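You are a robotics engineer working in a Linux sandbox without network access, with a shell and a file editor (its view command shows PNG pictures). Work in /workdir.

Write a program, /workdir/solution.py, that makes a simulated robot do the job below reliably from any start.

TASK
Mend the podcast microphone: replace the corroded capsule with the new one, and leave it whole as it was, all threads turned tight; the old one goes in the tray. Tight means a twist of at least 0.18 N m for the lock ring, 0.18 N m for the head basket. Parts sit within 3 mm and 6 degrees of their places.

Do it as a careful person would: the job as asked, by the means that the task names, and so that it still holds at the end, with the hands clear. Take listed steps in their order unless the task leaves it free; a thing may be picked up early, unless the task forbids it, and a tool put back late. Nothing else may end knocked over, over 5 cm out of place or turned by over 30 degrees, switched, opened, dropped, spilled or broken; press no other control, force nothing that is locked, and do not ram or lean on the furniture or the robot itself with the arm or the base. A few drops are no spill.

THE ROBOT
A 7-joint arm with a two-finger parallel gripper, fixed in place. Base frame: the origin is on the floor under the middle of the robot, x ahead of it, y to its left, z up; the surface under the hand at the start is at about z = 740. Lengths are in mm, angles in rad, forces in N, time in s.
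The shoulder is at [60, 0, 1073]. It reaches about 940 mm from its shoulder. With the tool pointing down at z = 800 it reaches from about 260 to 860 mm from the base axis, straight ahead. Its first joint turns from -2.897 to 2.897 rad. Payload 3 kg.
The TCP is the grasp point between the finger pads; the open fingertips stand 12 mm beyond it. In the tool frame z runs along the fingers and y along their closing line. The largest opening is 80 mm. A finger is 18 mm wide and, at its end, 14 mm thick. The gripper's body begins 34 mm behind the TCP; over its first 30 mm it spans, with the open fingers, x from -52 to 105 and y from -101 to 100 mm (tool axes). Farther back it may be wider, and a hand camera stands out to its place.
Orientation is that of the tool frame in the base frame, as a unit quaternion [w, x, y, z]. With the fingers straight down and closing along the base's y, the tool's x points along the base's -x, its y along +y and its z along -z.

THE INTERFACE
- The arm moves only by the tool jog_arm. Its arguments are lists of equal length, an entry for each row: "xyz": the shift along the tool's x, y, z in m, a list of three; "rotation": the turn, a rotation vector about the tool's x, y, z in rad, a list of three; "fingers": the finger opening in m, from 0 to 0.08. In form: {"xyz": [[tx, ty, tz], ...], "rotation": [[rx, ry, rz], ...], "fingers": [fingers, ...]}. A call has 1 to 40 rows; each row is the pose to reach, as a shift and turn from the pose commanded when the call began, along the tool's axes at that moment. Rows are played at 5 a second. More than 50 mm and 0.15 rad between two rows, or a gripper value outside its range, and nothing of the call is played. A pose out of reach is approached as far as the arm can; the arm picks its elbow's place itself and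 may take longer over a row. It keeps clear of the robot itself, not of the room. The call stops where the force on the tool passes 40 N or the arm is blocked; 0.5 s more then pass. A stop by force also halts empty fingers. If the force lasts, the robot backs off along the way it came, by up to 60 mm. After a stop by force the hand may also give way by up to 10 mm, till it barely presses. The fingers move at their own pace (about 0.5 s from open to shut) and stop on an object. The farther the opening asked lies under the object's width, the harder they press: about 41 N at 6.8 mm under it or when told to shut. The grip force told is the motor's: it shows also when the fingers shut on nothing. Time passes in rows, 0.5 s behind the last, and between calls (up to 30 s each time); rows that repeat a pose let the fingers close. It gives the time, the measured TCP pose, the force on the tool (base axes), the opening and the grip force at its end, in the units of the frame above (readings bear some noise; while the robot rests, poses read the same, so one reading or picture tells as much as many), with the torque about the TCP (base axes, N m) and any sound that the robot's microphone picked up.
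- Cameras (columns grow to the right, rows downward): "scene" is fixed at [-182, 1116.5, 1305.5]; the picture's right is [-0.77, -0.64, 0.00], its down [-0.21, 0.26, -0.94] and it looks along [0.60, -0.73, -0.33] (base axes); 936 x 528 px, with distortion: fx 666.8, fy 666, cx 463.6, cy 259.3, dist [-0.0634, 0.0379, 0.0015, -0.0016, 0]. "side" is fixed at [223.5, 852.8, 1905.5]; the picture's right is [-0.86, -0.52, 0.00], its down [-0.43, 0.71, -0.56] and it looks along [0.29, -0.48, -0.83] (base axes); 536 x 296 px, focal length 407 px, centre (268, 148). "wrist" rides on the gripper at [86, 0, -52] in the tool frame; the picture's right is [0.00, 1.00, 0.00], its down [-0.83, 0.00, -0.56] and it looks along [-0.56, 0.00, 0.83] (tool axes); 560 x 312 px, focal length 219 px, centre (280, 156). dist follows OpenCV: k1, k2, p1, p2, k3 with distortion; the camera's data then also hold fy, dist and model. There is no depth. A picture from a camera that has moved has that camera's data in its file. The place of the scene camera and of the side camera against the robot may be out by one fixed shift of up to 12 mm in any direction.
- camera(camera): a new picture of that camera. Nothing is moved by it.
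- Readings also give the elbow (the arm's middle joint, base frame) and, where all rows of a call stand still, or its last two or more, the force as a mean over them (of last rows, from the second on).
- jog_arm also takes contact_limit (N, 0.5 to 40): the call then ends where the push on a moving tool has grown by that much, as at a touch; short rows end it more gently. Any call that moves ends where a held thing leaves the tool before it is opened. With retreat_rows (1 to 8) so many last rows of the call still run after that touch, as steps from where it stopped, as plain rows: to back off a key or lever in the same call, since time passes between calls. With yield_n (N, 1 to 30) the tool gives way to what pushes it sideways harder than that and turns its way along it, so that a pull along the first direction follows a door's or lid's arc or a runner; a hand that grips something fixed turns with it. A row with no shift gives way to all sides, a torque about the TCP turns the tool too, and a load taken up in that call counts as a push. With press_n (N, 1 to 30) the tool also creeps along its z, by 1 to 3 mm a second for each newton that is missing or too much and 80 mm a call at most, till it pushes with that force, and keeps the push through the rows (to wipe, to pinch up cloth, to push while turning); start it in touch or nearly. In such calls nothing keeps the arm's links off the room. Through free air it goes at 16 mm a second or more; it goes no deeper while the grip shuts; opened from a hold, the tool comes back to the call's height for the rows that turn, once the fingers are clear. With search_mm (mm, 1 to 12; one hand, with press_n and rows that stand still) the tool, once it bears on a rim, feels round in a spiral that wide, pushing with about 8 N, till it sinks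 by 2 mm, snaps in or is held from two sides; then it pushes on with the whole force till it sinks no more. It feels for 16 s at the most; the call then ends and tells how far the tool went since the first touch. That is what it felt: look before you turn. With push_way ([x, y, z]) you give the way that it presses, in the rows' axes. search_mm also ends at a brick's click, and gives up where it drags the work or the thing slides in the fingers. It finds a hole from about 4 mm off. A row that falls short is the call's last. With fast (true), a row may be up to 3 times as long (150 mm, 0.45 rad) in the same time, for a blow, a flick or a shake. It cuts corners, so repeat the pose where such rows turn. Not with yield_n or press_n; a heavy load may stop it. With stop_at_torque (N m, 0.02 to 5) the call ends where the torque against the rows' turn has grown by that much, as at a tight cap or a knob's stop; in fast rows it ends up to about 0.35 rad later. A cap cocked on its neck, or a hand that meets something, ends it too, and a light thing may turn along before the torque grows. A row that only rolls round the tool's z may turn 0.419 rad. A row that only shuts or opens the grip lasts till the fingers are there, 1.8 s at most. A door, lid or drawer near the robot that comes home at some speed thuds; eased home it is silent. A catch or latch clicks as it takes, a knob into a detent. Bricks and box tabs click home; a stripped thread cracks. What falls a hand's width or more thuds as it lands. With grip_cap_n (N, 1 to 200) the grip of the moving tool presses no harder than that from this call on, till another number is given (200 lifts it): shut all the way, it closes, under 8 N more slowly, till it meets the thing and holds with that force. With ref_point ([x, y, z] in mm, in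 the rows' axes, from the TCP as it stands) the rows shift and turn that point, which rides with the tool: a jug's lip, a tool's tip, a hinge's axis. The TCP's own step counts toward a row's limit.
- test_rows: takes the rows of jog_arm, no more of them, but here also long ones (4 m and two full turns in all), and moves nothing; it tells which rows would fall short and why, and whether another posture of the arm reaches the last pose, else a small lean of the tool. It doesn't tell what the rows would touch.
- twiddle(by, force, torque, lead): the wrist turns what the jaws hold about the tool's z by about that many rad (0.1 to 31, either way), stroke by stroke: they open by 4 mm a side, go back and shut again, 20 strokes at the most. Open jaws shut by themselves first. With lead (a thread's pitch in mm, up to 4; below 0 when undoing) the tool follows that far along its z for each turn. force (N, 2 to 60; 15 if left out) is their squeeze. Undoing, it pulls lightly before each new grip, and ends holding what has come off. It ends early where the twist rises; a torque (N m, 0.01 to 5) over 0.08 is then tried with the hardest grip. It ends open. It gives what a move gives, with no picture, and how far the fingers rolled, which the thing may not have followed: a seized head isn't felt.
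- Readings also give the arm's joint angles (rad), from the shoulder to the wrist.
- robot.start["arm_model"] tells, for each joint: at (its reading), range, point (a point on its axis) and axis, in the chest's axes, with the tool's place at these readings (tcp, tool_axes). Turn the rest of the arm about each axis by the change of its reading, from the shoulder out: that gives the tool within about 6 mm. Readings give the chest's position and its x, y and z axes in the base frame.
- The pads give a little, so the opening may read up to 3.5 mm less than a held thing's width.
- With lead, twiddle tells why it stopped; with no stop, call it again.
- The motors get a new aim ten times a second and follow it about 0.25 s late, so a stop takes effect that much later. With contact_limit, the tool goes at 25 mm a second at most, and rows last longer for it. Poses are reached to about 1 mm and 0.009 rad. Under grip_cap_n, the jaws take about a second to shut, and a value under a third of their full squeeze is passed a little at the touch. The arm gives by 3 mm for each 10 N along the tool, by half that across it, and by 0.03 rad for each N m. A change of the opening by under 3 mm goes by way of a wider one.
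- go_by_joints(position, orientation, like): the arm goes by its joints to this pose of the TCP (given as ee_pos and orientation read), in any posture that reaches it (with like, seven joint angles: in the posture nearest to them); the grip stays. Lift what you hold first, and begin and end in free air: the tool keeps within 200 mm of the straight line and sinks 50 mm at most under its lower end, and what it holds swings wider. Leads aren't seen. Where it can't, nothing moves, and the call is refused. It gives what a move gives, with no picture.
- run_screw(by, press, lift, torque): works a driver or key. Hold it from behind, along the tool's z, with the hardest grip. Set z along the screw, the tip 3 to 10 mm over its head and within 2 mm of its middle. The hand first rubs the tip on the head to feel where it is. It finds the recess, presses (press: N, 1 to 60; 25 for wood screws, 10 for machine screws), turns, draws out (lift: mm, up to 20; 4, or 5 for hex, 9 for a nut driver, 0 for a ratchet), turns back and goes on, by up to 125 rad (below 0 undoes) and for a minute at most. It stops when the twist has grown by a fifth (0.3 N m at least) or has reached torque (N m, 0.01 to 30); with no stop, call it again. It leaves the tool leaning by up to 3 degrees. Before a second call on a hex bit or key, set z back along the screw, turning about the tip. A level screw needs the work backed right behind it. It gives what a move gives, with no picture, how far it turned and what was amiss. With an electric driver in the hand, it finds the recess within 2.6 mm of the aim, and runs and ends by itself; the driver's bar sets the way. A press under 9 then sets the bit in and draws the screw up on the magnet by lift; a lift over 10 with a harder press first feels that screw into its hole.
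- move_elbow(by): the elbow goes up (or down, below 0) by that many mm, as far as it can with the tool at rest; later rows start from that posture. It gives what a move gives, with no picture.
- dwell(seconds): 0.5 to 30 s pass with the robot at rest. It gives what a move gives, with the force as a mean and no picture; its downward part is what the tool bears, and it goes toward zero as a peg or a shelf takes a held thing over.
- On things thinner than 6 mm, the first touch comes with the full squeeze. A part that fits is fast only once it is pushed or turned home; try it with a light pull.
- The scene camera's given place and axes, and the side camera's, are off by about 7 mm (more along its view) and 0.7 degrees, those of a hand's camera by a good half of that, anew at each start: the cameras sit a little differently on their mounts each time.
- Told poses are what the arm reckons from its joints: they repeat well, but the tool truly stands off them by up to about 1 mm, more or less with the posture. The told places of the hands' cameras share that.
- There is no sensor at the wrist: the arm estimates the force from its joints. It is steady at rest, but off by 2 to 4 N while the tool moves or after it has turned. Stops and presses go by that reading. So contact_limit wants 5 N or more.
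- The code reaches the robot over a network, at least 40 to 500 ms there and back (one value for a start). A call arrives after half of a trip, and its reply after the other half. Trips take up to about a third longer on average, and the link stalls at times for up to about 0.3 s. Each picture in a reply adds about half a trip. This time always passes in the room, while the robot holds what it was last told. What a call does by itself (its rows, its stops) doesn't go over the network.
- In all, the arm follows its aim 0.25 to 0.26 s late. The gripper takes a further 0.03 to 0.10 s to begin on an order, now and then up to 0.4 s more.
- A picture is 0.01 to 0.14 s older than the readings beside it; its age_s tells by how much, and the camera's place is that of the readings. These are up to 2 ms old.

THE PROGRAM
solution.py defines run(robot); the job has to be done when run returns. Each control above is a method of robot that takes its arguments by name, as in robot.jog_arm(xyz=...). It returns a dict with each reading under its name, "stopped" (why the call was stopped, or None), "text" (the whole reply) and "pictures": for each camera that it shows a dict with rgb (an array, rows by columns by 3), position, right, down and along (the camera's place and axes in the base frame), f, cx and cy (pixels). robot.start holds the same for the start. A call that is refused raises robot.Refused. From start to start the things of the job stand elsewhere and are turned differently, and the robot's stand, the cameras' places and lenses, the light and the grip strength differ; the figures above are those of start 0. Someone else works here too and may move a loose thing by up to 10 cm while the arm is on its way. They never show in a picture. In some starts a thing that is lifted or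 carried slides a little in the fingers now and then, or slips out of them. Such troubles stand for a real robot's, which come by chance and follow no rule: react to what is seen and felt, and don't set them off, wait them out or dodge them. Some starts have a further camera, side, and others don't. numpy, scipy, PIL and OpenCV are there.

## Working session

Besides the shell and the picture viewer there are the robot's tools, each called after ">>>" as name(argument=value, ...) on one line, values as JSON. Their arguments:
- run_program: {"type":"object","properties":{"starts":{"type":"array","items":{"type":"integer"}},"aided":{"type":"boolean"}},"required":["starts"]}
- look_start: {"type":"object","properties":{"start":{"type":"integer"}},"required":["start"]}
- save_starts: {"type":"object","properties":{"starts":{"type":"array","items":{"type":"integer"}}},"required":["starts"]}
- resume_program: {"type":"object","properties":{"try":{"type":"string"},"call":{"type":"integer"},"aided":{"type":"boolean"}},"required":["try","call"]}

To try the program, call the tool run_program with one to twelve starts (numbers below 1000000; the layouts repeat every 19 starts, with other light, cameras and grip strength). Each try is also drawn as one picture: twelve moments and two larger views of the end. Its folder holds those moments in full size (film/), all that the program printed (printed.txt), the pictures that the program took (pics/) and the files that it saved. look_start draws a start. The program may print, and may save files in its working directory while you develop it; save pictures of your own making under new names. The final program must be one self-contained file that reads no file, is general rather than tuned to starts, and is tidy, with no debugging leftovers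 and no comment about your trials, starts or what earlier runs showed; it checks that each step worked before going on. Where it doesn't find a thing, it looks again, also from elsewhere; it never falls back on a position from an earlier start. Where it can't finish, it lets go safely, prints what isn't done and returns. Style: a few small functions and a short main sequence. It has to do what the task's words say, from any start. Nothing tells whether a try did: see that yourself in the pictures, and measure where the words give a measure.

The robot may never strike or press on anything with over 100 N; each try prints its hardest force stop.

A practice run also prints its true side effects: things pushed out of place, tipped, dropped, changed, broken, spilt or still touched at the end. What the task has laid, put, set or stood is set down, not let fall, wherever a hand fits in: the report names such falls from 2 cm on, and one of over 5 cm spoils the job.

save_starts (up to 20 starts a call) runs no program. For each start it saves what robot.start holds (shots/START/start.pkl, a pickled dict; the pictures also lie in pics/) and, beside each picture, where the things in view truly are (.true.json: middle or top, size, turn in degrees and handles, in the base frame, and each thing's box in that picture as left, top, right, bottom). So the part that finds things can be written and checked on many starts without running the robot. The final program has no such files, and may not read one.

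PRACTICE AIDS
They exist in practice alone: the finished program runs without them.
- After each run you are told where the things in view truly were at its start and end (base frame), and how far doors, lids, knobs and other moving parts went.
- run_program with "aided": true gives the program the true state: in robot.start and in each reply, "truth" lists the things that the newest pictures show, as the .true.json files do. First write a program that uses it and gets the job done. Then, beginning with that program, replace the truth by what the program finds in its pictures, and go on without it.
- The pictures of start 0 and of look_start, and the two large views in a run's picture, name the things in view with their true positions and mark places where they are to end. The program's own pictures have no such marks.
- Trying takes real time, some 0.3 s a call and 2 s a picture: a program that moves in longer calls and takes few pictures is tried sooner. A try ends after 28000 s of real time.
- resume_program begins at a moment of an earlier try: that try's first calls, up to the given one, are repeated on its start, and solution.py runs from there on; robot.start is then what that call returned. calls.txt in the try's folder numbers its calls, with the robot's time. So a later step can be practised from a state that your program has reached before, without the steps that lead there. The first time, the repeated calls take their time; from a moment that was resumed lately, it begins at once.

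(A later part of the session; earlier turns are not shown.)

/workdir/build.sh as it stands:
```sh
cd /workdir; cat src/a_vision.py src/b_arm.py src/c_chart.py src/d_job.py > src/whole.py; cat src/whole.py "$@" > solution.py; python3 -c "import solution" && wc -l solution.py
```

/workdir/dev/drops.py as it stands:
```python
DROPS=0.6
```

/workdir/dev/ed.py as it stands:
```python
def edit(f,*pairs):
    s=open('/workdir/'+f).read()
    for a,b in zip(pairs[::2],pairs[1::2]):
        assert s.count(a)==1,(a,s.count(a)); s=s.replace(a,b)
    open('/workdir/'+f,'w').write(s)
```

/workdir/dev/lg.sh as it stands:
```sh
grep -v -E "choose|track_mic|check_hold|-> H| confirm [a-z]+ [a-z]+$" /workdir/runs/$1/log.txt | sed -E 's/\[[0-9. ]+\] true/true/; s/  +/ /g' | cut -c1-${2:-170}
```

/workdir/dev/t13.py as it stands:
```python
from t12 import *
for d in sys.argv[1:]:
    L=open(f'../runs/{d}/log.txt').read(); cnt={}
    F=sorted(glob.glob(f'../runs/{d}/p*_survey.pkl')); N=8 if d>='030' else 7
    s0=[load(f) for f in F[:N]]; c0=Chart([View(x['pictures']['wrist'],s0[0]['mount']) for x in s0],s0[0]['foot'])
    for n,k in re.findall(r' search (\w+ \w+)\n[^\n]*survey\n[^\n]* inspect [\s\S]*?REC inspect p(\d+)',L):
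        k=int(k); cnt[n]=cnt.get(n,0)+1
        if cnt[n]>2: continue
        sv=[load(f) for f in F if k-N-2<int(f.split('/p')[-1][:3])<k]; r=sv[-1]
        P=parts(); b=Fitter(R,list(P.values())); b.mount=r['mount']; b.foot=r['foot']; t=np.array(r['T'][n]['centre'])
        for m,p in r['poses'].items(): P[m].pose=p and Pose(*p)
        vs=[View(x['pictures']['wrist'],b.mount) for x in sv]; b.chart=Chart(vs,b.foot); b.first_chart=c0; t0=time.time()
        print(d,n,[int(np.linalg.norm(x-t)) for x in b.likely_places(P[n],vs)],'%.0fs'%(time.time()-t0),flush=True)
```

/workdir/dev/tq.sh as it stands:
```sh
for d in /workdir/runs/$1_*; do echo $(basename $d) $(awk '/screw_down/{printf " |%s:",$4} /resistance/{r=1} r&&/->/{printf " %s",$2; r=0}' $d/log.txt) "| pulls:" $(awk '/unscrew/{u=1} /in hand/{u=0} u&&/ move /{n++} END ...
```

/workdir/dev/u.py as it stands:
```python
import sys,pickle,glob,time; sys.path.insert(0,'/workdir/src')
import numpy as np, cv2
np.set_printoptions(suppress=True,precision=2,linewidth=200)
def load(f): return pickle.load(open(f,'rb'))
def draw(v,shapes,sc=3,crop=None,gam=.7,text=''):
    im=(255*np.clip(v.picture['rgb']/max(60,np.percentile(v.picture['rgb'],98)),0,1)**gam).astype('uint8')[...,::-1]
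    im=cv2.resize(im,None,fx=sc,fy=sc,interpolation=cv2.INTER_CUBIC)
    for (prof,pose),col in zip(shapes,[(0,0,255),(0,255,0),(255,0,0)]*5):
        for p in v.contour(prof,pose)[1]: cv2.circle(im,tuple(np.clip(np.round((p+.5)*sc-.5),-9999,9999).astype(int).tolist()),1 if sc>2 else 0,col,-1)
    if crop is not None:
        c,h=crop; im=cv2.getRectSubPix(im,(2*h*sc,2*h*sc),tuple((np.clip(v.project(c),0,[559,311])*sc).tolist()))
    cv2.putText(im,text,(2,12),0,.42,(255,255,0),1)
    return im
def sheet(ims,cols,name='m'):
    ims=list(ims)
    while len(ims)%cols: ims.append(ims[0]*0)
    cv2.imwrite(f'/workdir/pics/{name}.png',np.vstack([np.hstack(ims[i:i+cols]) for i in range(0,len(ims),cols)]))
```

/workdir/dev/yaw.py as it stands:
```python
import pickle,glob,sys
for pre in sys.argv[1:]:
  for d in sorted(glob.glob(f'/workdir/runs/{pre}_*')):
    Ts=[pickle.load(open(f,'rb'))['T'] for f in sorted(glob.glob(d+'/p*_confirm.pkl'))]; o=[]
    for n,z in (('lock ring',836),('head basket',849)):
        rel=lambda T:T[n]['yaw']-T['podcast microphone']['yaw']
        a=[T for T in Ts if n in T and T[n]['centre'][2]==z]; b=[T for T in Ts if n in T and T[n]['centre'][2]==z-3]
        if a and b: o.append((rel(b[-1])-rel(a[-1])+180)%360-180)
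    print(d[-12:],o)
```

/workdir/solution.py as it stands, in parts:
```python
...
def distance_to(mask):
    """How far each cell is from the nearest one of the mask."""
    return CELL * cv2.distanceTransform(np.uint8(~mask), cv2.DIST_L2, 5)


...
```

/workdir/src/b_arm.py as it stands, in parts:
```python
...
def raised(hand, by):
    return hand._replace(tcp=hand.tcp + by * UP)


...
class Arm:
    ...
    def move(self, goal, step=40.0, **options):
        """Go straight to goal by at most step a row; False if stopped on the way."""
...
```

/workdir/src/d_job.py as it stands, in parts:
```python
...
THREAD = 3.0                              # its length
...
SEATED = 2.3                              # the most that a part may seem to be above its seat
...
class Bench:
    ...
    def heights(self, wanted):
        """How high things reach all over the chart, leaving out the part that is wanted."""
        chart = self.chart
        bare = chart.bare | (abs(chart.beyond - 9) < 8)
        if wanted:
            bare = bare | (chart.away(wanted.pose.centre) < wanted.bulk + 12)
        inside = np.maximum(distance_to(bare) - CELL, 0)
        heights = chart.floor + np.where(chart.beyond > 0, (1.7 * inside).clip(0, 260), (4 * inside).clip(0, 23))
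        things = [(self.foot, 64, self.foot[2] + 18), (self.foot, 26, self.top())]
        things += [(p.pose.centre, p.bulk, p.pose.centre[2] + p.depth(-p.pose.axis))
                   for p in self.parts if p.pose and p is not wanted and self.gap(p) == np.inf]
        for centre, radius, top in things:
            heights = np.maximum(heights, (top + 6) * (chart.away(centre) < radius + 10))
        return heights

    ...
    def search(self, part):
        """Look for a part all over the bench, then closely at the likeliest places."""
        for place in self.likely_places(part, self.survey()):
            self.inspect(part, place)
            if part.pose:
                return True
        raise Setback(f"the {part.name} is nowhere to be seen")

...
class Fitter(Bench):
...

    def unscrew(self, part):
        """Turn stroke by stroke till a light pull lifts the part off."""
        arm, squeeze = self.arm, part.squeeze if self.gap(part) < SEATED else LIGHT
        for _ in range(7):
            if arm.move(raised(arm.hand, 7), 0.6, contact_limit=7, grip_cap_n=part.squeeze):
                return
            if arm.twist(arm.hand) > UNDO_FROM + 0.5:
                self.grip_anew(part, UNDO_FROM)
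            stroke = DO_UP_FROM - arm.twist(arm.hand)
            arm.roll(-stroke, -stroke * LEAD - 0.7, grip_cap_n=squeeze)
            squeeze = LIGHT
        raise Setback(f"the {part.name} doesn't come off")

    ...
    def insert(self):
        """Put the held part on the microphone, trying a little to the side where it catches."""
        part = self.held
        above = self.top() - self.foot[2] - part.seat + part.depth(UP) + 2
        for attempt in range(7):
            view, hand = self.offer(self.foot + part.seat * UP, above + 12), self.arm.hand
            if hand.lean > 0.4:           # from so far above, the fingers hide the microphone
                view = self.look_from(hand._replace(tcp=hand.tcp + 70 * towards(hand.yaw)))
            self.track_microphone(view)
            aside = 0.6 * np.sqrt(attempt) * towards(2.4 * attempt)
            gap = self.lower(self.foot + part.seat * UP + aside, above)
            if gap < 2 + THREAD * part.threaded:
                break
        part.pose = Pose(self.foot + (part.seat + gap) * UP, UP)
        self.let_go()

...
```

View /workdir/runs/031_start44/film.png

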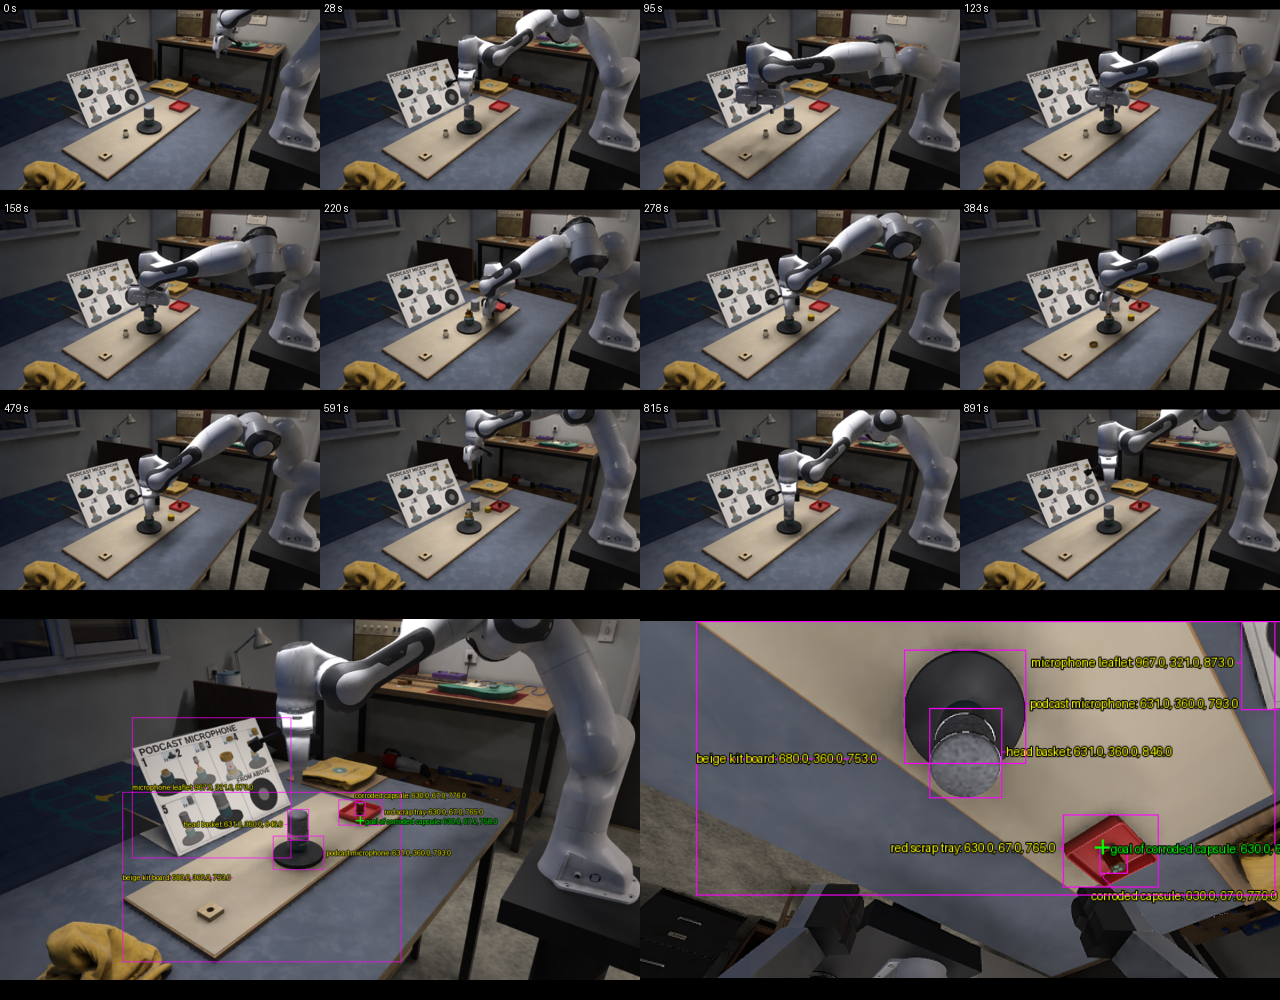

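```bash
cd /workdir; ls runs/031_start44 runs/031_start44/pics | tr '\n' ' ' | cut -c1-1800; echo; grep -v -E "jog_arm$" runs/031_start44/calls.txt | tail -32 | tr '\n' ';'
```

```text
runs/031_start44: calls.txt film film.png pics printed.txt solution.py  runs/031_start44/pics: 000_scene.json 000_scene.png 000_side.json 000_side.png 000_wrist.json 000_wrist.png 003_wrist.json 003_wrist.png 006_wrist.json 006_wrist.png 008_wrist.json 008_wrist.png 011_wrist.json 011_wrist.png 013_wrist.json 013_wrist.png 016_wrist.json 016_wrist.png 018_wrist.json 018_wrist.png 021_wrist.json 021_wrist.png 025_wrist.json 025_wrist.png 027_wrist.json 027_wrist.png 030_wrist.json 030_wrist.png 032_wrist.json 032_wrist.png 035_wrist.json 035_wrist.png 037_wrist.json 037_wrist.png 039_wrist.json 039_wrist.png 042_wrist.json 042_wrist.png 045_wrist.json 045_wrist.png 049_wrist.json 049_wrist.png 054_wrist.json 054_wrist.png 098_wrist.json 098_wrist.png 108_wrist.json 108_wrist.png 113_wrist.json 113_wrist.png 123_wrist.json 123_wrist.png 133_wrist.json 133_wrist.png 139_wrist.json 139_wrist.png 174_wrist.json 174_wrist.png 182_wrist.json 182_wrist.png 187_wrist.json 187_wrist.png 196_wrist.json 196_wrist.png 201_wrist.json 201_wrist.png 209_wrist.json 209_wrist.png 215_wrist.json 215_wrist.png 224_wrist.json 224_wrist.png 231_wrist.json 231_wrist.png 238_wrist.json 238_wrist.png 243_wrist.json 243_wrist.png 255_wrist.json 255_wrist.png 266_wrist.json 266_wrist.png 314_wrist.json 314_wrist.png 321_wrist.json 321_wrist.png 324_wrist.json 324_wrist.png 326_wrist.json 326_wrist.png 329_wrist.json 329_wrist.png 331_wrist.json 331_wrist.png 333_wrist.json 333_wrist.png 344_wrist.json 344_wrist.png 346_wrist.json 346_wrist.png 348_wrist.json 348_wrist.png 350_wrist.json 350_wrist.png 352_wrist.json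 352_wrist.png 354_wrist.json 354_wrist.png 357_wrist.json 357_wrist.png 359_wrist.json 359_wrist.png 362_wrist.json 362_wrist.png 364_wrist.json 364_wrist.png 368_wrist.json 368_wrist.

275 527.8 s camera;281 539.2 s camera;284 542.1 s camera;286 546.0 s camera;289 553.1 s camera;291 556.4 s camera;293 558.6 s camera;299 569.5 s go_by_joints;300 571.2 s dwell;303 576.0 s camera;305 579.3 s camera;307 581.6 s camera;309 583.9 s camera;311 586.5 s camera;313 589.0 s camera;315 591.3 s camera;317 593.9 s camera;319 626.6 s camera;321 630.4 s camera;325 636.9 s camera;331 646.0 s dwell;339 660.8 s camera;345 670.1 s dwell;350 676.5 s camera;356 685.7 s dwell;363 697.3 s camera;374 716.4 s camera;383 734.1 s camera;387 739.4 s camera;397 758.7 s camera;410 787.1 s camera;465 889.2 s camera;
```

```bash
cd /workdir/dev; cat > t18.py <<'E'
from u import *
d,a,b=sys.argv[1],int(sys.argv[2]),int(sys.argv[3])
C=[l.split() for l in open(f'../runs/{d}/calls.txt') if l.strip().endswith('camera')]
F=sorted(glob.glob(f'../runs/{d}/pics/*_wrist.png'))[1:]; ims=[]
for c,f in zip(C,F):
    if a<=float(c[1])<=b:
        im=cv2.imread(f); im=(255*np.clip(im/np.percentile(im,98),0,1)**.7).astype('uint8'); im=cv2.resize(im,None,fx=float(sys.argv[4]),fy=float(sys.argv[4])); cv2.putText(im,c[1],(2,14),0,.5,(255,255,0),1); ims.append(im)
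sheet(ims,int(3/float(sys.argv[4])))
E
python3 t18.py 031_start44 620 740 0.75
```

```text
(no output)
```

View /workdir/pics/m.png

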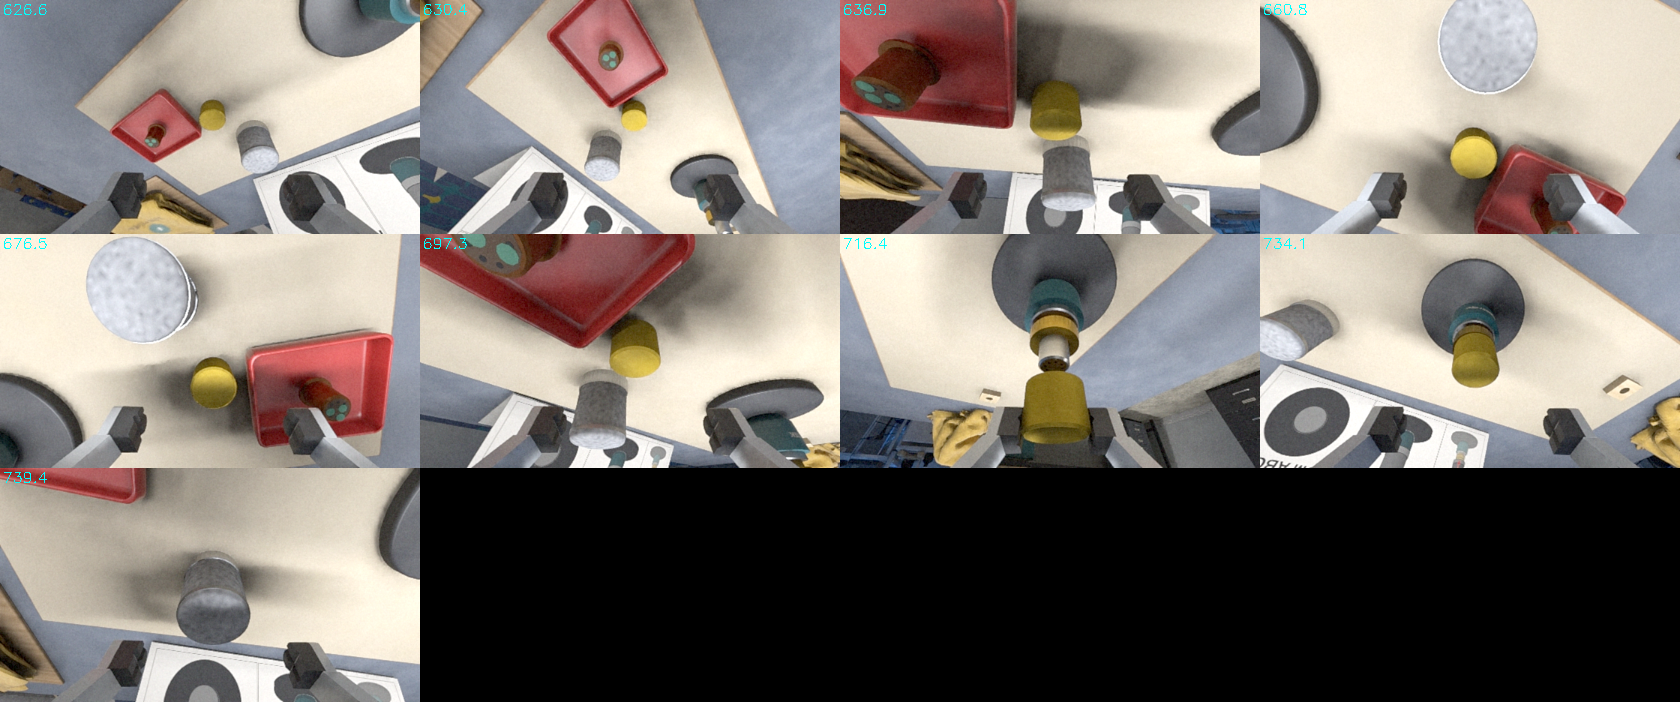

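```bash
cd /workdir; cp solution.py dev/solution_031.py; cd dev && python3 - <<'E'
from ed import edit
edit('src/d_job.py',
'''        things = [(self.foot, 64,''','''        heights[distance_to(chart.tray) + distance_to(~chart.tray) < 9] = self.foot[2] + 23
        things = [(self.foot, 64,''')
E
cd /workdir; grep -n -A16 "def heights" src/d_job.py; sh build.sh dev/hooks.py
```

```text
117:    def heights(self, wanted):
118-        """How high things reach all over the chart, leaving out the part that is wanted."""
119-        chart = self.chart
120-        bare = chart.bare | (abs(chart.beyond - 9) < 8)
121-        if wanted:
122-            bare = bare | (chart.away(wanted.pose.centre) < wanted.bulk + 12)
123-        inside = np.maximum(distance_to(bare) - CELL, 0)
124-        heights = chart.floor + np.where(chart.beyond > 0, (1.7 * inside).clip(0, 260), (4 * inside).clip(0, 23))
125-        heights[distance_to(chart.tray) + distance_to(~chart.tray) < 9] = self.foot[2] + 23
126-        things = [(self.foot, 64, self.foot[2] + 18), (self.foot, 26, self.top())]
127-        things += [(p.pose.centre, p.bulk, p.pose.centre[2] + p.depth(-p.pose.axis))
128-                   for p in self.parts if p.pose and p is not wanted and self.gap(p) == np.inf]
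129-        for centre, radius, top in things:
130-            heights = np.maximum(heights, (top + 6) * (chart.away(centre) < radius + 10))
131-        return heights
132-
133-    def choose(self, options, wanted=None):
1089 solution.py
```

>>> run_program(starts=[44,46,47,40,48,49,50,51,52,53,54,55], aided=true)

```text
start 44: the program ran to its end; ended at 714 s after 386 calls; force stops 0; side effects: none; picture: runs/032_start44/film.png
truly, at the start (base frame, mm): new capsule middle [668.0, 489.0, 772.0], turned 91.0 degrees; head basket middle [630.0, 360.0, 846.0], turned -90.0 degrees; tray top [630.0, 70.0, 758.0], turned -90.0 degrees; red scrap tray middle [630.0, 70.0, 765.0], turned -90.0 degrees
truly, at the end (base frame, mm): new capsule middle [631.0, 360.0, 841.0], turned 84.0 degrees; head basket middle [630.0, 360.0, 846.0], turned 139.0 degrees; corroded capsule middle [630.0, 71.0, 776.0], turned -103.0 degrees; tray top [630.0, 70.0, 758.0], turned -90.0 degrees; podcast microphone middle [630.0, 360.0, 793.0], turned -90.0 degrees; beige kit board middle [680.0, 360.0, 753.0], turned -90.0 degrees; red scrap tray middle [630.0, 70.0, 765.0], turned -90.0 degrees; microphone leaflet middle [967.0, 321.0, 873.0], turned -94.0 degrees
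the microphone is mended

start 46: the program ran to its end; ended at 817 s after 448 calls; force stops 0; side effects: none; picture: runs/032_start46/film.png
truly, at the start (base frame, mm): new capsule middle [507.0, 718.0, 753.0], turned 5.0 degrees; head basket middle [530.0, 310.0, 846.0], turned -90.0 degrees; tray top [530.0, 20.0, 758.0], turned -90.0 degrees
truly, at the end (base frame, mm): new capsule middle [530.0, 310.0, 841.0], turned 4.0 degrees; head basket middle [530.0, 310.0, 846.0], turned 150.0 degrees; corroded capsule middle [530.0, 19.0, 776.0], turned -110.0 degrees; tray top [530.0, 20.0, 758.0], turned -90.0 degrees; podcast microphone middle [530.0, 310.0, 793.0], turned -90.0 degrees; beige kit board middle [580.0, 310.0, 753.0], turned -90.0 degrees; microphone leaflet middle [856.0, 337.0, 873.0], turned -87.0 degrees; red scrap tray middle [530.0, 20.0, 765.0], turned -90.0 degrees
the microphone is mended

start 47: the program ran to its end; ended at 757 s after 401 calls; force stops 0; side effects: none; picture: runs/032_start47/film.png
truly, at the start (base frame, mm): new capsule middle [516.0, 619.0, 772.0], turned 45.0 degrees; head basket middle [530.0, 410.0, 846.0], turned -90.0 degrees; tray top [530.0, 120.0, 758.0], turned -90.0 degrees; red scrap tray middle [530.0, 120.0, 765.0], turned -90.0 degrees
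truly, at the end (base frame, mm): new capsule middle [531.0, 410.0, 841.0], turned 31.0 degrees; head basket middle [530.0, 410.0, 846.0], turned 139.0 degrees; corroded capsule middle [530.0, 119.0, 776.0], turned -117.0 degrees; tray top [530.0, 120.0, 758.0], turned -90.0 degrees; podcast microphone middle [530.0, 410.0, 793.0], turned -90.0 degrees; beige kit board middle [580.0, 410.0, 753.0], turned -90.0 degrees; microphone leaflet middle [854.0, 449.0, 873.0], turned -88.0 degrees; red scrap tray middle [530.0, 120.0, 765.0], turned -90.0 degrees
the microphone is mended

start 40: the program ran to its end; ended at 835 s after 391 calls; force stops 0; side effects: none; picture: runs/032_start40/film.png
truly, at the start (base frame, mm): new capsule middle [736.0, 451.0, 772.0], turned 52.0 degrees; head basket middle [680.0, 310.0, 846.0], turned -90.0 degrees; tray top [680.0, 20.0, 758.0], turned -90.0 degrees
truly, at the end (base frame, mm): new capsule middle [679.0, 310.0, 841.0], turned 45.0 degrees; head basket middle [679.0, 310.0, 846.0], turned 140.0 degrees; corroded capsule middle [679.0, 20.0, 776.0], turned -103.0 degrees; tray top [680.0, 20.0, 758.0], turned -90.0 degrees; podcast microphone middle [679.0, 310.0, 793.0], turned -91.0 degrees; beige kit board middle [730.0, 310.0, 753.0], turned -90.0 degrees; microphone leaflet middle [1001.0, 314.0, 873.0], turned -89.0 degrees; red scrap tray middle [680.0, 20.0, 765.0], turned -90.0 degrees
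the microphone is mended

start 48: the program ran to its end; ended at 700 s after 389 calls; force stops 0; side effects: none; picture: runs/032_start48/film.png
truly, at the start (base frame, mm): new capsule middle [594.0, 565.0, 772.0], turned -117.0 degrees; head basket middle [530.0, 260.0, 846.0], turned -90.0 degrees; tray top [530.0, -30.0, 758.0], turned -90.0 degrees; podcast microphone middle [530.0, 260.0, 793.0], turned -90.0 degrees
truly, at the end (base frame, mm): new capsule middle [531.0, 260.0, 841.0], turned -135.0 degrees; head basket middle [530.0, 260.0, 846.0], turned 140.0 degrees; corroded capsule middle [530.0, -30.0, 776.0], turned -110.0 degrees; tray top [530.0, -30.0, 758.0], turned -90.0 degrees; podcast microphone middle [530.0, 260.0, 793.0], turned -90.0 degrees; beige kit board middle [580.0, 260.0, 753.0], turned -90.0 degrees; red scrap tray middle [530.0, -30.0, 765.0], turned -90.0 degrees; microphone leaflet middle [857.0, 368.0, 873.0], turned -88.0 degrees
the microphone is mended

start 49: the program ran to its end; ended at 896 s after 500 calls; force stops 0; side effects: none; picture: runs/032_start49/film.png
truly, at the start (base frame, mm): new capsule middle [506.0, 532.0, 772.0], turned 179.0 degrees; head basket middle [530.0, 360.0, 846.0], turned -90.0 degrees; tray top [530.0, 70.0, 758.0], turned -90.0 degrees; red scrap tray middle [530.0, 70.0, 765.0], turned -90.0 degrees; podcast microphone middle [530.0, 360.0, 793.0], turned -90.0 degrees
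truly, at the end (base frame, mm): new capsule middle [522.0, 360.0, 841.0], turned -142.0 degrees; head basket middle [523.0, 360.0, 846.0], turned 104.0 degrees; corroded capsule middle [530.0, 70.0, 776.0], turned -107.0 degrees; tray top [530.0, 70.0, 758.0], turned -90.0 degrees; podcast microphone middle [523.0, 360.0, 793.0], turned -90.0 degrees; beige kit board middle [580.0, 360.0, 753.0], turned -90.0 degrees; microphone leaflet middle [851.0, 335.0, 873.0], turned -91.0 degrees; red scrap tray middle [530.0, 70.0, 765.0], turned -90.0 degrees
it slipped out of the fingers; the microphone is mended

start 50: the program ran to its end; ended at 1004 s after 536 calls; force stops 0; side effects: none; picture: runs/032_start50/film.png
truly, at the start (base frame, mm): new capsule middle [547.0, 549.0, 772.0], turned -19.0 degrees; head basket middle [580.0, 410.0, 846.0], turned -90.0 degrees; tray top [580.0, 120.0, 758.0], turned -90.0 degrees; podcast microphone middle [580.0, 410.0, 793.0], turned -90.0 degrees
truly, at the end (base frame, mm): new capsule middle [580.0, 411.0, 841.0], turned -30.0 degrees; head basket middle [580.0, 411.0, 846.0], turned 137.0 degrees; corroded capsule middle [580.0, 120.0, 771.0], turned 174.0 degrees; tray top [580.0, 120.0, 758.0], turned -90.0 degrees; podcast microphone middle [580.0, 411.0, 793.0], turned -90.0 degrees; beige kit board middle [630.0, 410.0, 753.0], turned -90.0 degrees; microphone leaflet middle [909.0, 453.0, 873.0], turned -90.0 degrees; red scrap tray middle [580.0, 120.0, 765.0], turned -90.0 degrees
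it slipped out of the fingers; the corroded capsule is nowhere to be seen; the microphone is mended

start 51: the program ran to its end; ended at 688 s after 385 calls; force stops 0; side effects: none; picture: runs/032_start51/film.png
truly, at the start (base frame, mm): new capsule middle [252.0, 699.0, 772.0], turned -9.0 degrees; head basket middle [545.0, 488.0, 846.0], turned -45.0 degrees; tray top [750.0, 283.0, 758.0], turned -45.0 degrees
truly, at the end (base frame, mm): new capsule middle [543.0, 486.0, 841.0], turned -39.0 degrees; head basket middle [544.0, 487.0, 846.0], turned -176.0 degrees; corroded capsule middle [752.0, 280.0, 776.0], turned -67.0 degrees; tray top [750.0, 283.0, 758.0], turned -45.0 degrees; podcast microphone middle [544.0, 487.0, 793.0], turned -45.0 degrees; beige kit board middle [580.0, 523.0, 753.0], turned -45.0 degrees; red scrap tray middle [750.0, 283.0, 765.0], turned -45.0 degrees; microphone leaflet middle [779.0, 734.0, 873.0], turned -42.0 degrees
the microphone is mended

start 52: the program ran to its end; ended at 692 s after 391 calls; force stops 0; side effects: none; picture: runs/032_start52/film.png
truly, at the start (base frame, mm): new capsule middle [541.0, 563.0, 772.0], turned 12.0 degrees; head basket middle [530.0, 210.0, 846.0], turned -90.0 degrees; tray top [530.0, -80.0, 758.0], turned -90.0 degrees
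truly, at the end (base frame, mm): new capsule middle [530.0, 210.0, 841.0], turned -14.0 degrees; head basket middle [530.0, 210.0, 846.0], turned 138.0 degrees; corroded capsule middle [531.0, -82.0, 776.0], turned -112.0 degrees; tray top [530.0, -80.0, 758.0], turned -90.0 degrees; podcast microphone middle [530.0, 210.0, 793.0], turned -90.0 degrees; beige kit board middle [580.0, 210.0, 753.0], turned -90.0 degrees; red scrap tray middle [530.0, -80.0, 765.0], turned -90.0 degrees; microphone leaflet middle [869.0, 148.0, 873.0], turned -93.0 degrees
the microphone is mended

start 53: the program ran to its end; ended at 716 s after 375 calls; force stops 0; side effects: none; picture: runs/032_start53/film.png
truly, at the start (base frame, mm): new capsule middle [570.0, 553.0, 772.0], turned -97.0 degrees; head basket middle [530.0, 360.0, 846.0], turned -90.0 degrees; tray top [530.0, 70.0, 758.0], turned -90.0 degrees
truly, at the end (base frame, mm): new capsule middle [530.0, 360.0, 841.0], turned -108.0 degrees; head basket middle [530.0, 360.0, 846.0], turned 137.0 degrees; corroded capsule middle [531.0, 70.0, 776.0], turned -108.0 degrees; tray top [530.0, 70.0, 758.0], turned -90.0 degrees; podcast microphone middle [530.0, 360.0, 793.0], turned -90.0 degrees; beige kit board middle [580.0, 360.0, 753.0], turned -90.0 degrees; red scrap tray middle [530.0, 70.0, 765.0], turned -90.0 degrees; microphone leaflet middle [877.0, 401.0, 873.0], turned -89.0 degrees
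the microphone is mended

start 54: the program ran to its end; ended at 893 s after 464 calls; force stops 0; side effects: none; picture: runs/032_start54/film.png
truly, at the start (base frame, mm): new capsule middle [340.0, 727.0, 753.0], turned 50.0 degrees; head basket middle [615.0, 417.0, 846.0], turned -45.0 degrees; tray top [820.0, 212.0, 758.0], turned -45.0 degrees
truly, at the end (base frame, mm): new capsule middle [615.0, 417.0, 841.0], turned 7.0 degrees; head basket middle [615.0, 416.0, 846.0], turned -179.0 degrees; corroded capsule middle [824.0, 212.0, 776.0], turned -69.0 degrees; tray top [820.0, 212.0, 758.0], turned -45.0 degrees; podcast microphone middle [615.0, 416.0, 793.0], turned -46.0 degrees; beige kit board middle [651.0, 452.0, 753.0], turned -45.0 degrees; red scrap tray middle [820.0, 212.0, 765.0], turned -45.0 degrees; microphone leaflet middle [827.0, 680.0, 873.0], turned -46.0 degrees
the hand couldn't get where it was sent; the microphone is mended

start 55: the program ran to its end; ended at 722 s after 397 calls; force stops 0; side effects: none; picture: runs/032_start55/film.png
truly, at the start (base frame, mm): new capsule middle [735.0, 577.0, 772.0], turned 38.0 degrees; head basket middle [680.0, 210.0, 846.0], turned -90.0 degrees; tray top [680.0, -80.0, 758.0], turned -90.0 degrees
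truly, at the end (base frame, mm): new capsule middle [680.0, 210.0, 841.0], turned -88.0 degrees; head basket middle [680.0, 210.0, 846.0], turned 134.0 degrees; corroded capsule middle [679.0, -80.0, 776.0], turned -115.0 degrees; tray top [680.0, -80.0, 758.0], turned -90.0 degrees; podcast microphone middle [680.0, 210.0, 793.0], turned -90.0 degrees; beige kit board middle [730.0, 210.0, 753.0], turned -90.0 degrees; microphone leaflet middle [1001.0, 267.0, 873.0], turned -88.0 degrees; red scrap tray middle [680.0, -80.0, 765.0], turned -90.0 degrees
the microphone is mended
```

```bash
cd /workdir; python3 dev/yaw.py 032; sh dev/tq.sh 032 | cut -c1-190; sh dev/lg.sh 032_start49 190 | grep -B6 -A4 -E "MOVED|slipped out" | head -70
```

```text
/032_start40 [-1.0, 0.0]
/032_start44 [-1.0, -1.0]
/032_start46 [-1.0, -2.0]
/032_start47 [-1.0, -1.0]
/032_start48 [-1.0, -1.0]
/032_start49 [0.0, -1.0]
/032_start50 [-1.0, -1.0]
/032_start51 [-1.0, -2.0]
/032_start52 [-2.0, -2.0]
/032_start53 [-1.0, -1.0]
/032_start54 [0.0, 0.0]
/032_start55 [-2.0, -2.0]
032_start40 |ring: 0.17 0.27 0.33 0.63 |basket: 0.28 0.20 0.50 0.72 | pulls: 8 w 36.4 33.3 searches 1 inspects 1 lowers 8 picks 8
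032_start44 |ring: 0.35 0.55 0.40 |basket: 0.64 0.51 0.20 0.55 | pulls: 8 w 37.0 41.1 searches 1 inspects 1 lowers 9 picks 8
032_start46 |ring: 0.35 0.52 0.29 |basket: 0.41 -0.02 0.69 0.58 | pulls: 8 w 37.1 36.1 searches 2 inspects 3 lowers 9 picks 9
032_start47 |ring: 0.48 0.66 0.40 |basket: 0.72 0.57 0.42 | pulls: 8 w 37.2 43.9 searches 1 inspects 1 lowers 10 picks 8
032_start48 |ring: 0.28 0.35 0.33 |basket: 0.41 0.17 0.25 0.79 | pulls: 8 w 36.8 37.8 searches 1 inspects 1 lowers 8 picks 8
032_start49 |ring: 0.24 0.26 0.83 0.38 |basket: 0.31 0.60 0.35 | pulls: 8 w 37.0 37.6 searches 3 inspects 5 lowers 14 picks 9
032_start50 |ring: 0.38 0.51 0.16 0.28 |basket: 0.46 0.68 0.36 | pulls: 8 w 37.2 32.7 searches 4 inspects 13 lowers 9 picks 9
032_start51 |ring: 0.72 0.74 0.48 |basket: 0.68 0.54 0.08 0.64 | pulls: 8 w 36.7 41.9 searches 1 inspects 1 lowers 8 picks 8
032_start52 |ring: 0.38 0.66 0.41 |basket: 0.37 0.16 0.66 0.74 | pulls: 8 w 36.1 41.8 searches 1 inspects 1 lowers 9 picks 8
032_start53 |ring: 0.62 0.65 0.31 |basket: 0.82 0.53 0.28 | pulls: 8 w 37.1 37.5 searches 1 inspects 1 lowers 8 picks 8
032_start54 |ring: 0.25 0.52 0.65 0.34 |basket: 0.44 0.24 0.35 0.68 | pulls: 8 w 36.2 35.9 searches 2 inspects 6 lowers 9 picks 9
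032_start55 |ring: 0.30 0.23 0.44 0.62 |basket: 0.26 0.03 0.40 0.63 | pulls: 8 w 36.3 42.7 searches 1 inspects 1 lowers 8 picks 8
 331.1 approach new capsule 0.00 1.25
 REC confirm p32 new capsule P([508.1 532.2 772.9] [0. 0. 1.]) sup 0.66 true ([506.0, 532.0, 772.0], 0)
 338.1 pick new capsule H([508.1 532.2 782.9] tw-0.10 l0.00)
 338.1 take_hold new capsule H([508.1 532.2 782.9] tw-0.10 l0.00)
 346.6 fingers 3 H([508.1 532.4 782.9] tw-0.10 l-0.00) F [-0.4, -0.3, 0.3] Tz -0.09 w 21.3 30.2 
 349.7 move 8 H([507.9 532.1 812.6] tw-0.10 l-0.00) F [0.9, -0.4, -1.8] Tz 0.0 w 0.0 1.8 row 8: the held thing left the tool; th 
setback: it slipped out of the fingers
 351.3 let_go
 354.4 approach new capsule 0.00 1.25
 354.4 search new capsule
 354.4 survey
--
 in hand P([1.3 0. 5.1] [ 0.01 -0. -1. ])
 mic [531.27 359.35 754.93] 0.49 ([530.0, 360.0, 793.0], 0) 
 535.8 lower [531.3 359.3 833.9] 34.81
 545.2 move 37 H([531.7 360. 844.1] tw-0.09 l0.01) F [2.3, 2.4, -0.9] Tz 0.02 w 36.3 37.7 row 27: the force on the tool changed b 
 -> 5.05 ([530.0, 360.0, 836.0], 0)
 545.2 offer [531.3 359.3 833.9] 46.81
 !!MOVED podcast microphone [530.0, 360.0, 793.0] [529.0, 358.0, 793.0] -90.0 -87.0
 in hand P([ 1.7 -0.2 4.9] [ 0.01 0. -1. ])
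 mic [529.9 357.43 754.93] 0.48 ([529.0, 358.0, 793.0], 0) 
 546.7 lower [529.5 357.8 833.9] 34.81
 556.1 move 37 H([530.6 358.2 844.4] tw0.10 l0.01) F [1.1, -3.3, 0.0] Tz 0.04 w 36.3 37.8 row 27: the force on the tool changed b 
 -> 5.60 ([529.0, 358.0, 836.0], 0)
 556.1 offer [529.9 357.4 833.9] 46.81
 !!MOVED podcast microphone [529.0, 358.0, 793.0] [527.0, 359.0, 793.0] -87.0 -90.0
 in hand P([ 1.7 -0.2 5.3] [ 0.01 0. -1. ])
 mic [528.01 358.47 754.93] 0.47 ([527.0, 359.0, 793.0], 0) 
 557.5 lower [528.1 357.6 833.9] 34.81
 567.1 move 36 H([528.9 358.9 844.6] tw-0.10 l0.01) F [-0.5, 0.5, 0.0] Tz 0.01 w 36.3 38.2 row 26: the force on the tool changed b 
--
 in hand P([1.9 0.3 5.7] [ 0.01 0. -1. ])
 mic [526.77 358.22 754.93] 0.50 ([526.0, 359.0, 793.0], 0) 
 578.6 lower [525.6 358. 833.9] 34.81
 588.0 move 36 H([527.6 358.8 844.8] tw0.10 l0.01) F [-0.3, -3.0, -0.9] Tz 0.04 w 36.3 37.9 row 27: the force on the tool changed b 
 -> 5.20 ([526.0, 359.0, 836.0], 0)
 588.0 offer [526.8 358.2 833.9] 46.81
 !!MOVED podcast microphone [526.0, 359.0, 793.0] [523.0, 360.0, 793.0] -89.0 -89.0
 in hand P([1.6 0.2 5.9] [ 0.01 0. -1. ])
 mic [523.7 359.75 754.93] 0.49 ([523.0, 360.0, 793.0], 0) 
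 589.5 lower [524.8 359. 833.9] 34.81
 596.1 move 37 H([525.7 360.2 863.7] tw0.10 l0.01) F [-1.2, -1.8, -0.6] Tz -0.02 w 36.1 37.5 row 13: the force on the tool changed b 
```

```bash
cd /workdir; sh dev/lg.sh 032_start50 190 | grep -B4 -A36 -E "slipped out" | grep -v "None sup None" | head -40
```

```text
 in hand P([-0.2 -0. 9.1] [ 0. 0. -1.])
 313.5 set_down
 313.5 offer [593.6 128.3 776.7] 60 0.00
 316.4 move 20 H([587.9 263.2 881.3] tw-0.12 l-0.00) F [1.1, -1.0, 1.0] Tz -0.01 w 0.0 24.4 row 12: the held thing left the tool; t 
setback: it slipped out of the fingers
 317.9 let_go
 321.1 approach corroded capsule
 321.1 search corroded capsule
 321.1 survey
 341.5 inspect corroded capsule [555.9 72.1 771.8]
 364.7 inspect corroded capsule [613.4 159.6 771.8]
 376.5 inspect corroded capsule [605.9 77.1 771.8]
 388.5 inspect corroded capsule [553.4 154.6 771.8]
 399.8 inspect corroded capsule [553.4 179.6 767.8]
 411.6 inspect corroded capsule [580.9 409.6 851.7]
setback: the corroded capsule is nowhere to be seen
 428.7 approach corroded capsule
 428.7 search corroded capsule
 428.7 survey
 449.7 inspect corroded capsule [548.4 294.6 767.8]
 REC inspect p58 corroded capsule P([553.9 283.4 767.8] [-0.97 0.16 -0.17]) sup 0.55 true ([553.0, 284.0, 767.0], 97)
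 481.6 inspect corroded capsule [553.9 283.4 767.8]
 REC inspect p61 corroded capsule P([554.1 282.5 770.3] [-0.97 0.16 -0.17]) sup 0.43 true ([553.0, 284.0, 767.0], 97)
 498.2 inspect corroded capsule [554.1 282.5 770.3]
```

```bash
cd /workdir/dev; cat > t19.py <<'E'
import re,glob,collections,numpy as np
S=collections.defaultdict(list); seat={'new capsule':841,'lock ring':833,'foam insert':853,'head basket':846}
for f in sorted(glob.glob('../runs/02[234]_*/log.txt')+glob.glob('../runs/029_*/log.txt')+glob.glob('../runs/03[02-9]_*/log.txt')):
    ins=False
    for l in open(f):
        m=re.search(r' pick (\w+ \w+)',l)
        if m: n=m[1]; ins=False
        if l.strip().endswith(' insert') and 'foam' not in l: ins=True
        m=re.search(r'-> ([-\d.]+) \(\[(.*?)\], (\d+)',l)
        if m and ins: S[n].append((round(float(m[1]),1),int(float(m[2].split(',')[2])-seat[n])))
for n in S:
    print(n); d=collections.defaultdict(list)
    for g,t in S[n]: d[t].append(g)
    for t in sorted(d): print('   true',t,len(d[t]),sorted(d[t]) if len(d[t])<9 else np.percentile(d[t],[0,10,50,90,100]).round(1))
E
python3 t19.py; python3 t13.py 032_start50; python3 t18.py 032_start50 449 530 0.75
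```

```text
new capsule
   true 0 35 [-2.9 -1.   0.7  1.2  1.6]
   true 1 1 [-0.9]
   true 7 3 [7.7, 8.2, 8.5]
   true 8 8 [5.3, 8.7, 8.7, 8.8, 8.8, 8.9, 8.9, 9.2]
   true 9 3 [10.3, 10.4, 10.4]
lock ring
   true 3 37 [-0.9  3.1  4.   4.7  5.6]
   true 5 2 [6.3, 7.0]
   true 22 4 [17.7, 18.0, 22.6, 23.9]
   true 23 1 [25.5]
foam insert
   true -79 1 [0.8]
   true 0 31 [-0.6  0.4  0.8  1.6  2.2]
   true 1 5 [1.2, 1.3, 2.2, 2.2, 2.4]
   true 2 1 [1.5]
   true 18 1 [18.6]
   true 19 4 [18.9, 20.1, 20.2, 20.5]
head basket
   true 3 34 [2.7 3.3 3.9 4.3 5. ]
   true 6 1 [5.9]
   true 25 1 [25.4]
032_start50 new capsule [2, 508, 439, 573, 140, 164] 11s
032_start50 corroded capsule [211, 138, 213, 129, 104, 154] 13s
032_start50 corroded capsule [11, 139, 209, 211, 119, 154] 16s
032_start50 foam insert [1, 239, 181, 218] 31s
```

View /workdir/pics/m.png

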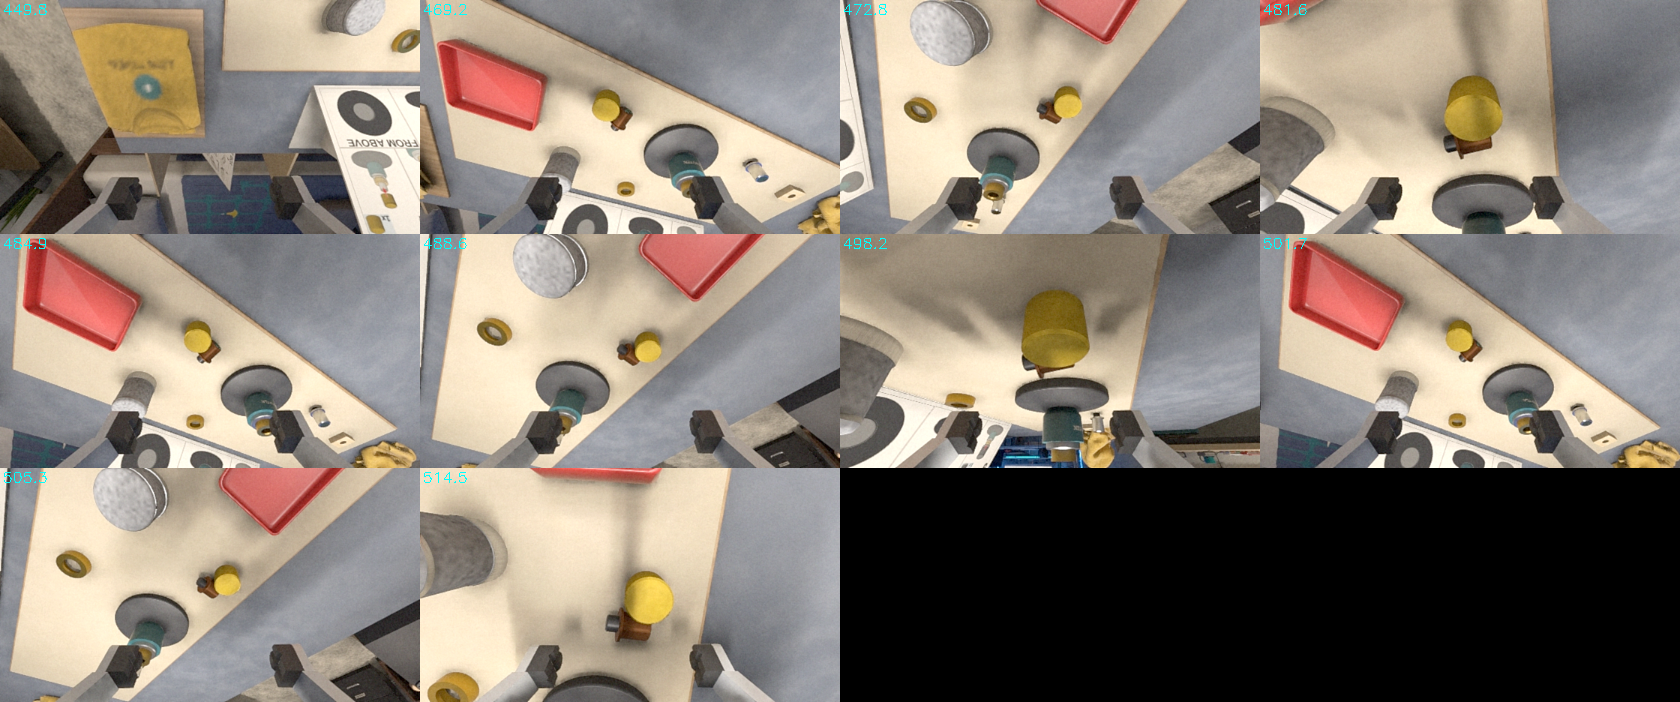

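```bash
cd /workdir; grep -B9 -A4 -E "\-> 0\.(7[5-9]|8[0-5]) \(\[.*, 77[0-9]\.0\]" runs/0[23]*/log.txt | grep -A12 -E "[0-9] insert$" | sed -E 's/  +/ /g' | cut -c1-200 | head -16; cd dev && python3 - <<'E'
from ed import edit
edit('src/d_job.py',
'''    def unscrew(self, part):
''','''    def pulls_free(self, part):
        """Lift the gripped part a little, with no more than a light pull; False if it holds."""
        return self.arm.move(raised(self.arm.hand, 7), 0.6, contact_limit=7, grip_cap_n=part.squeeze)

    def unscrew(self, part):
''',
'''            if arm.move(raised(arm.hand, 7), 0.6, contact_limit=7, grip_cap_n=part.squeeze):
''','''            if self.pulls_free(part):
''',
'''            if gap < 2 + THREAD * part.threaded:
''','''            if gap < SEATED + 0.5 + THREAD * part.threaded or (not self.pulls_free(part) and gap < 8):
''')
E
cd /workdir; sh build.sh dev/hooks.py dev/drops.py
```

```text
1094 solution.py
```

```bash
cd /workdir; for f in runs/02[2349]_*/log.txt runs/03[02]_*/log.txt; do grep -n -E -- "-> 0\.[78][0-9] .*774\.0" $f | sed "s|^|$f |"; done | cut -c1-140
```

```text
runs/030_start3/log.txt 324:       -> 0.76 ([590.0, 504.0, 774.0], 24)
```

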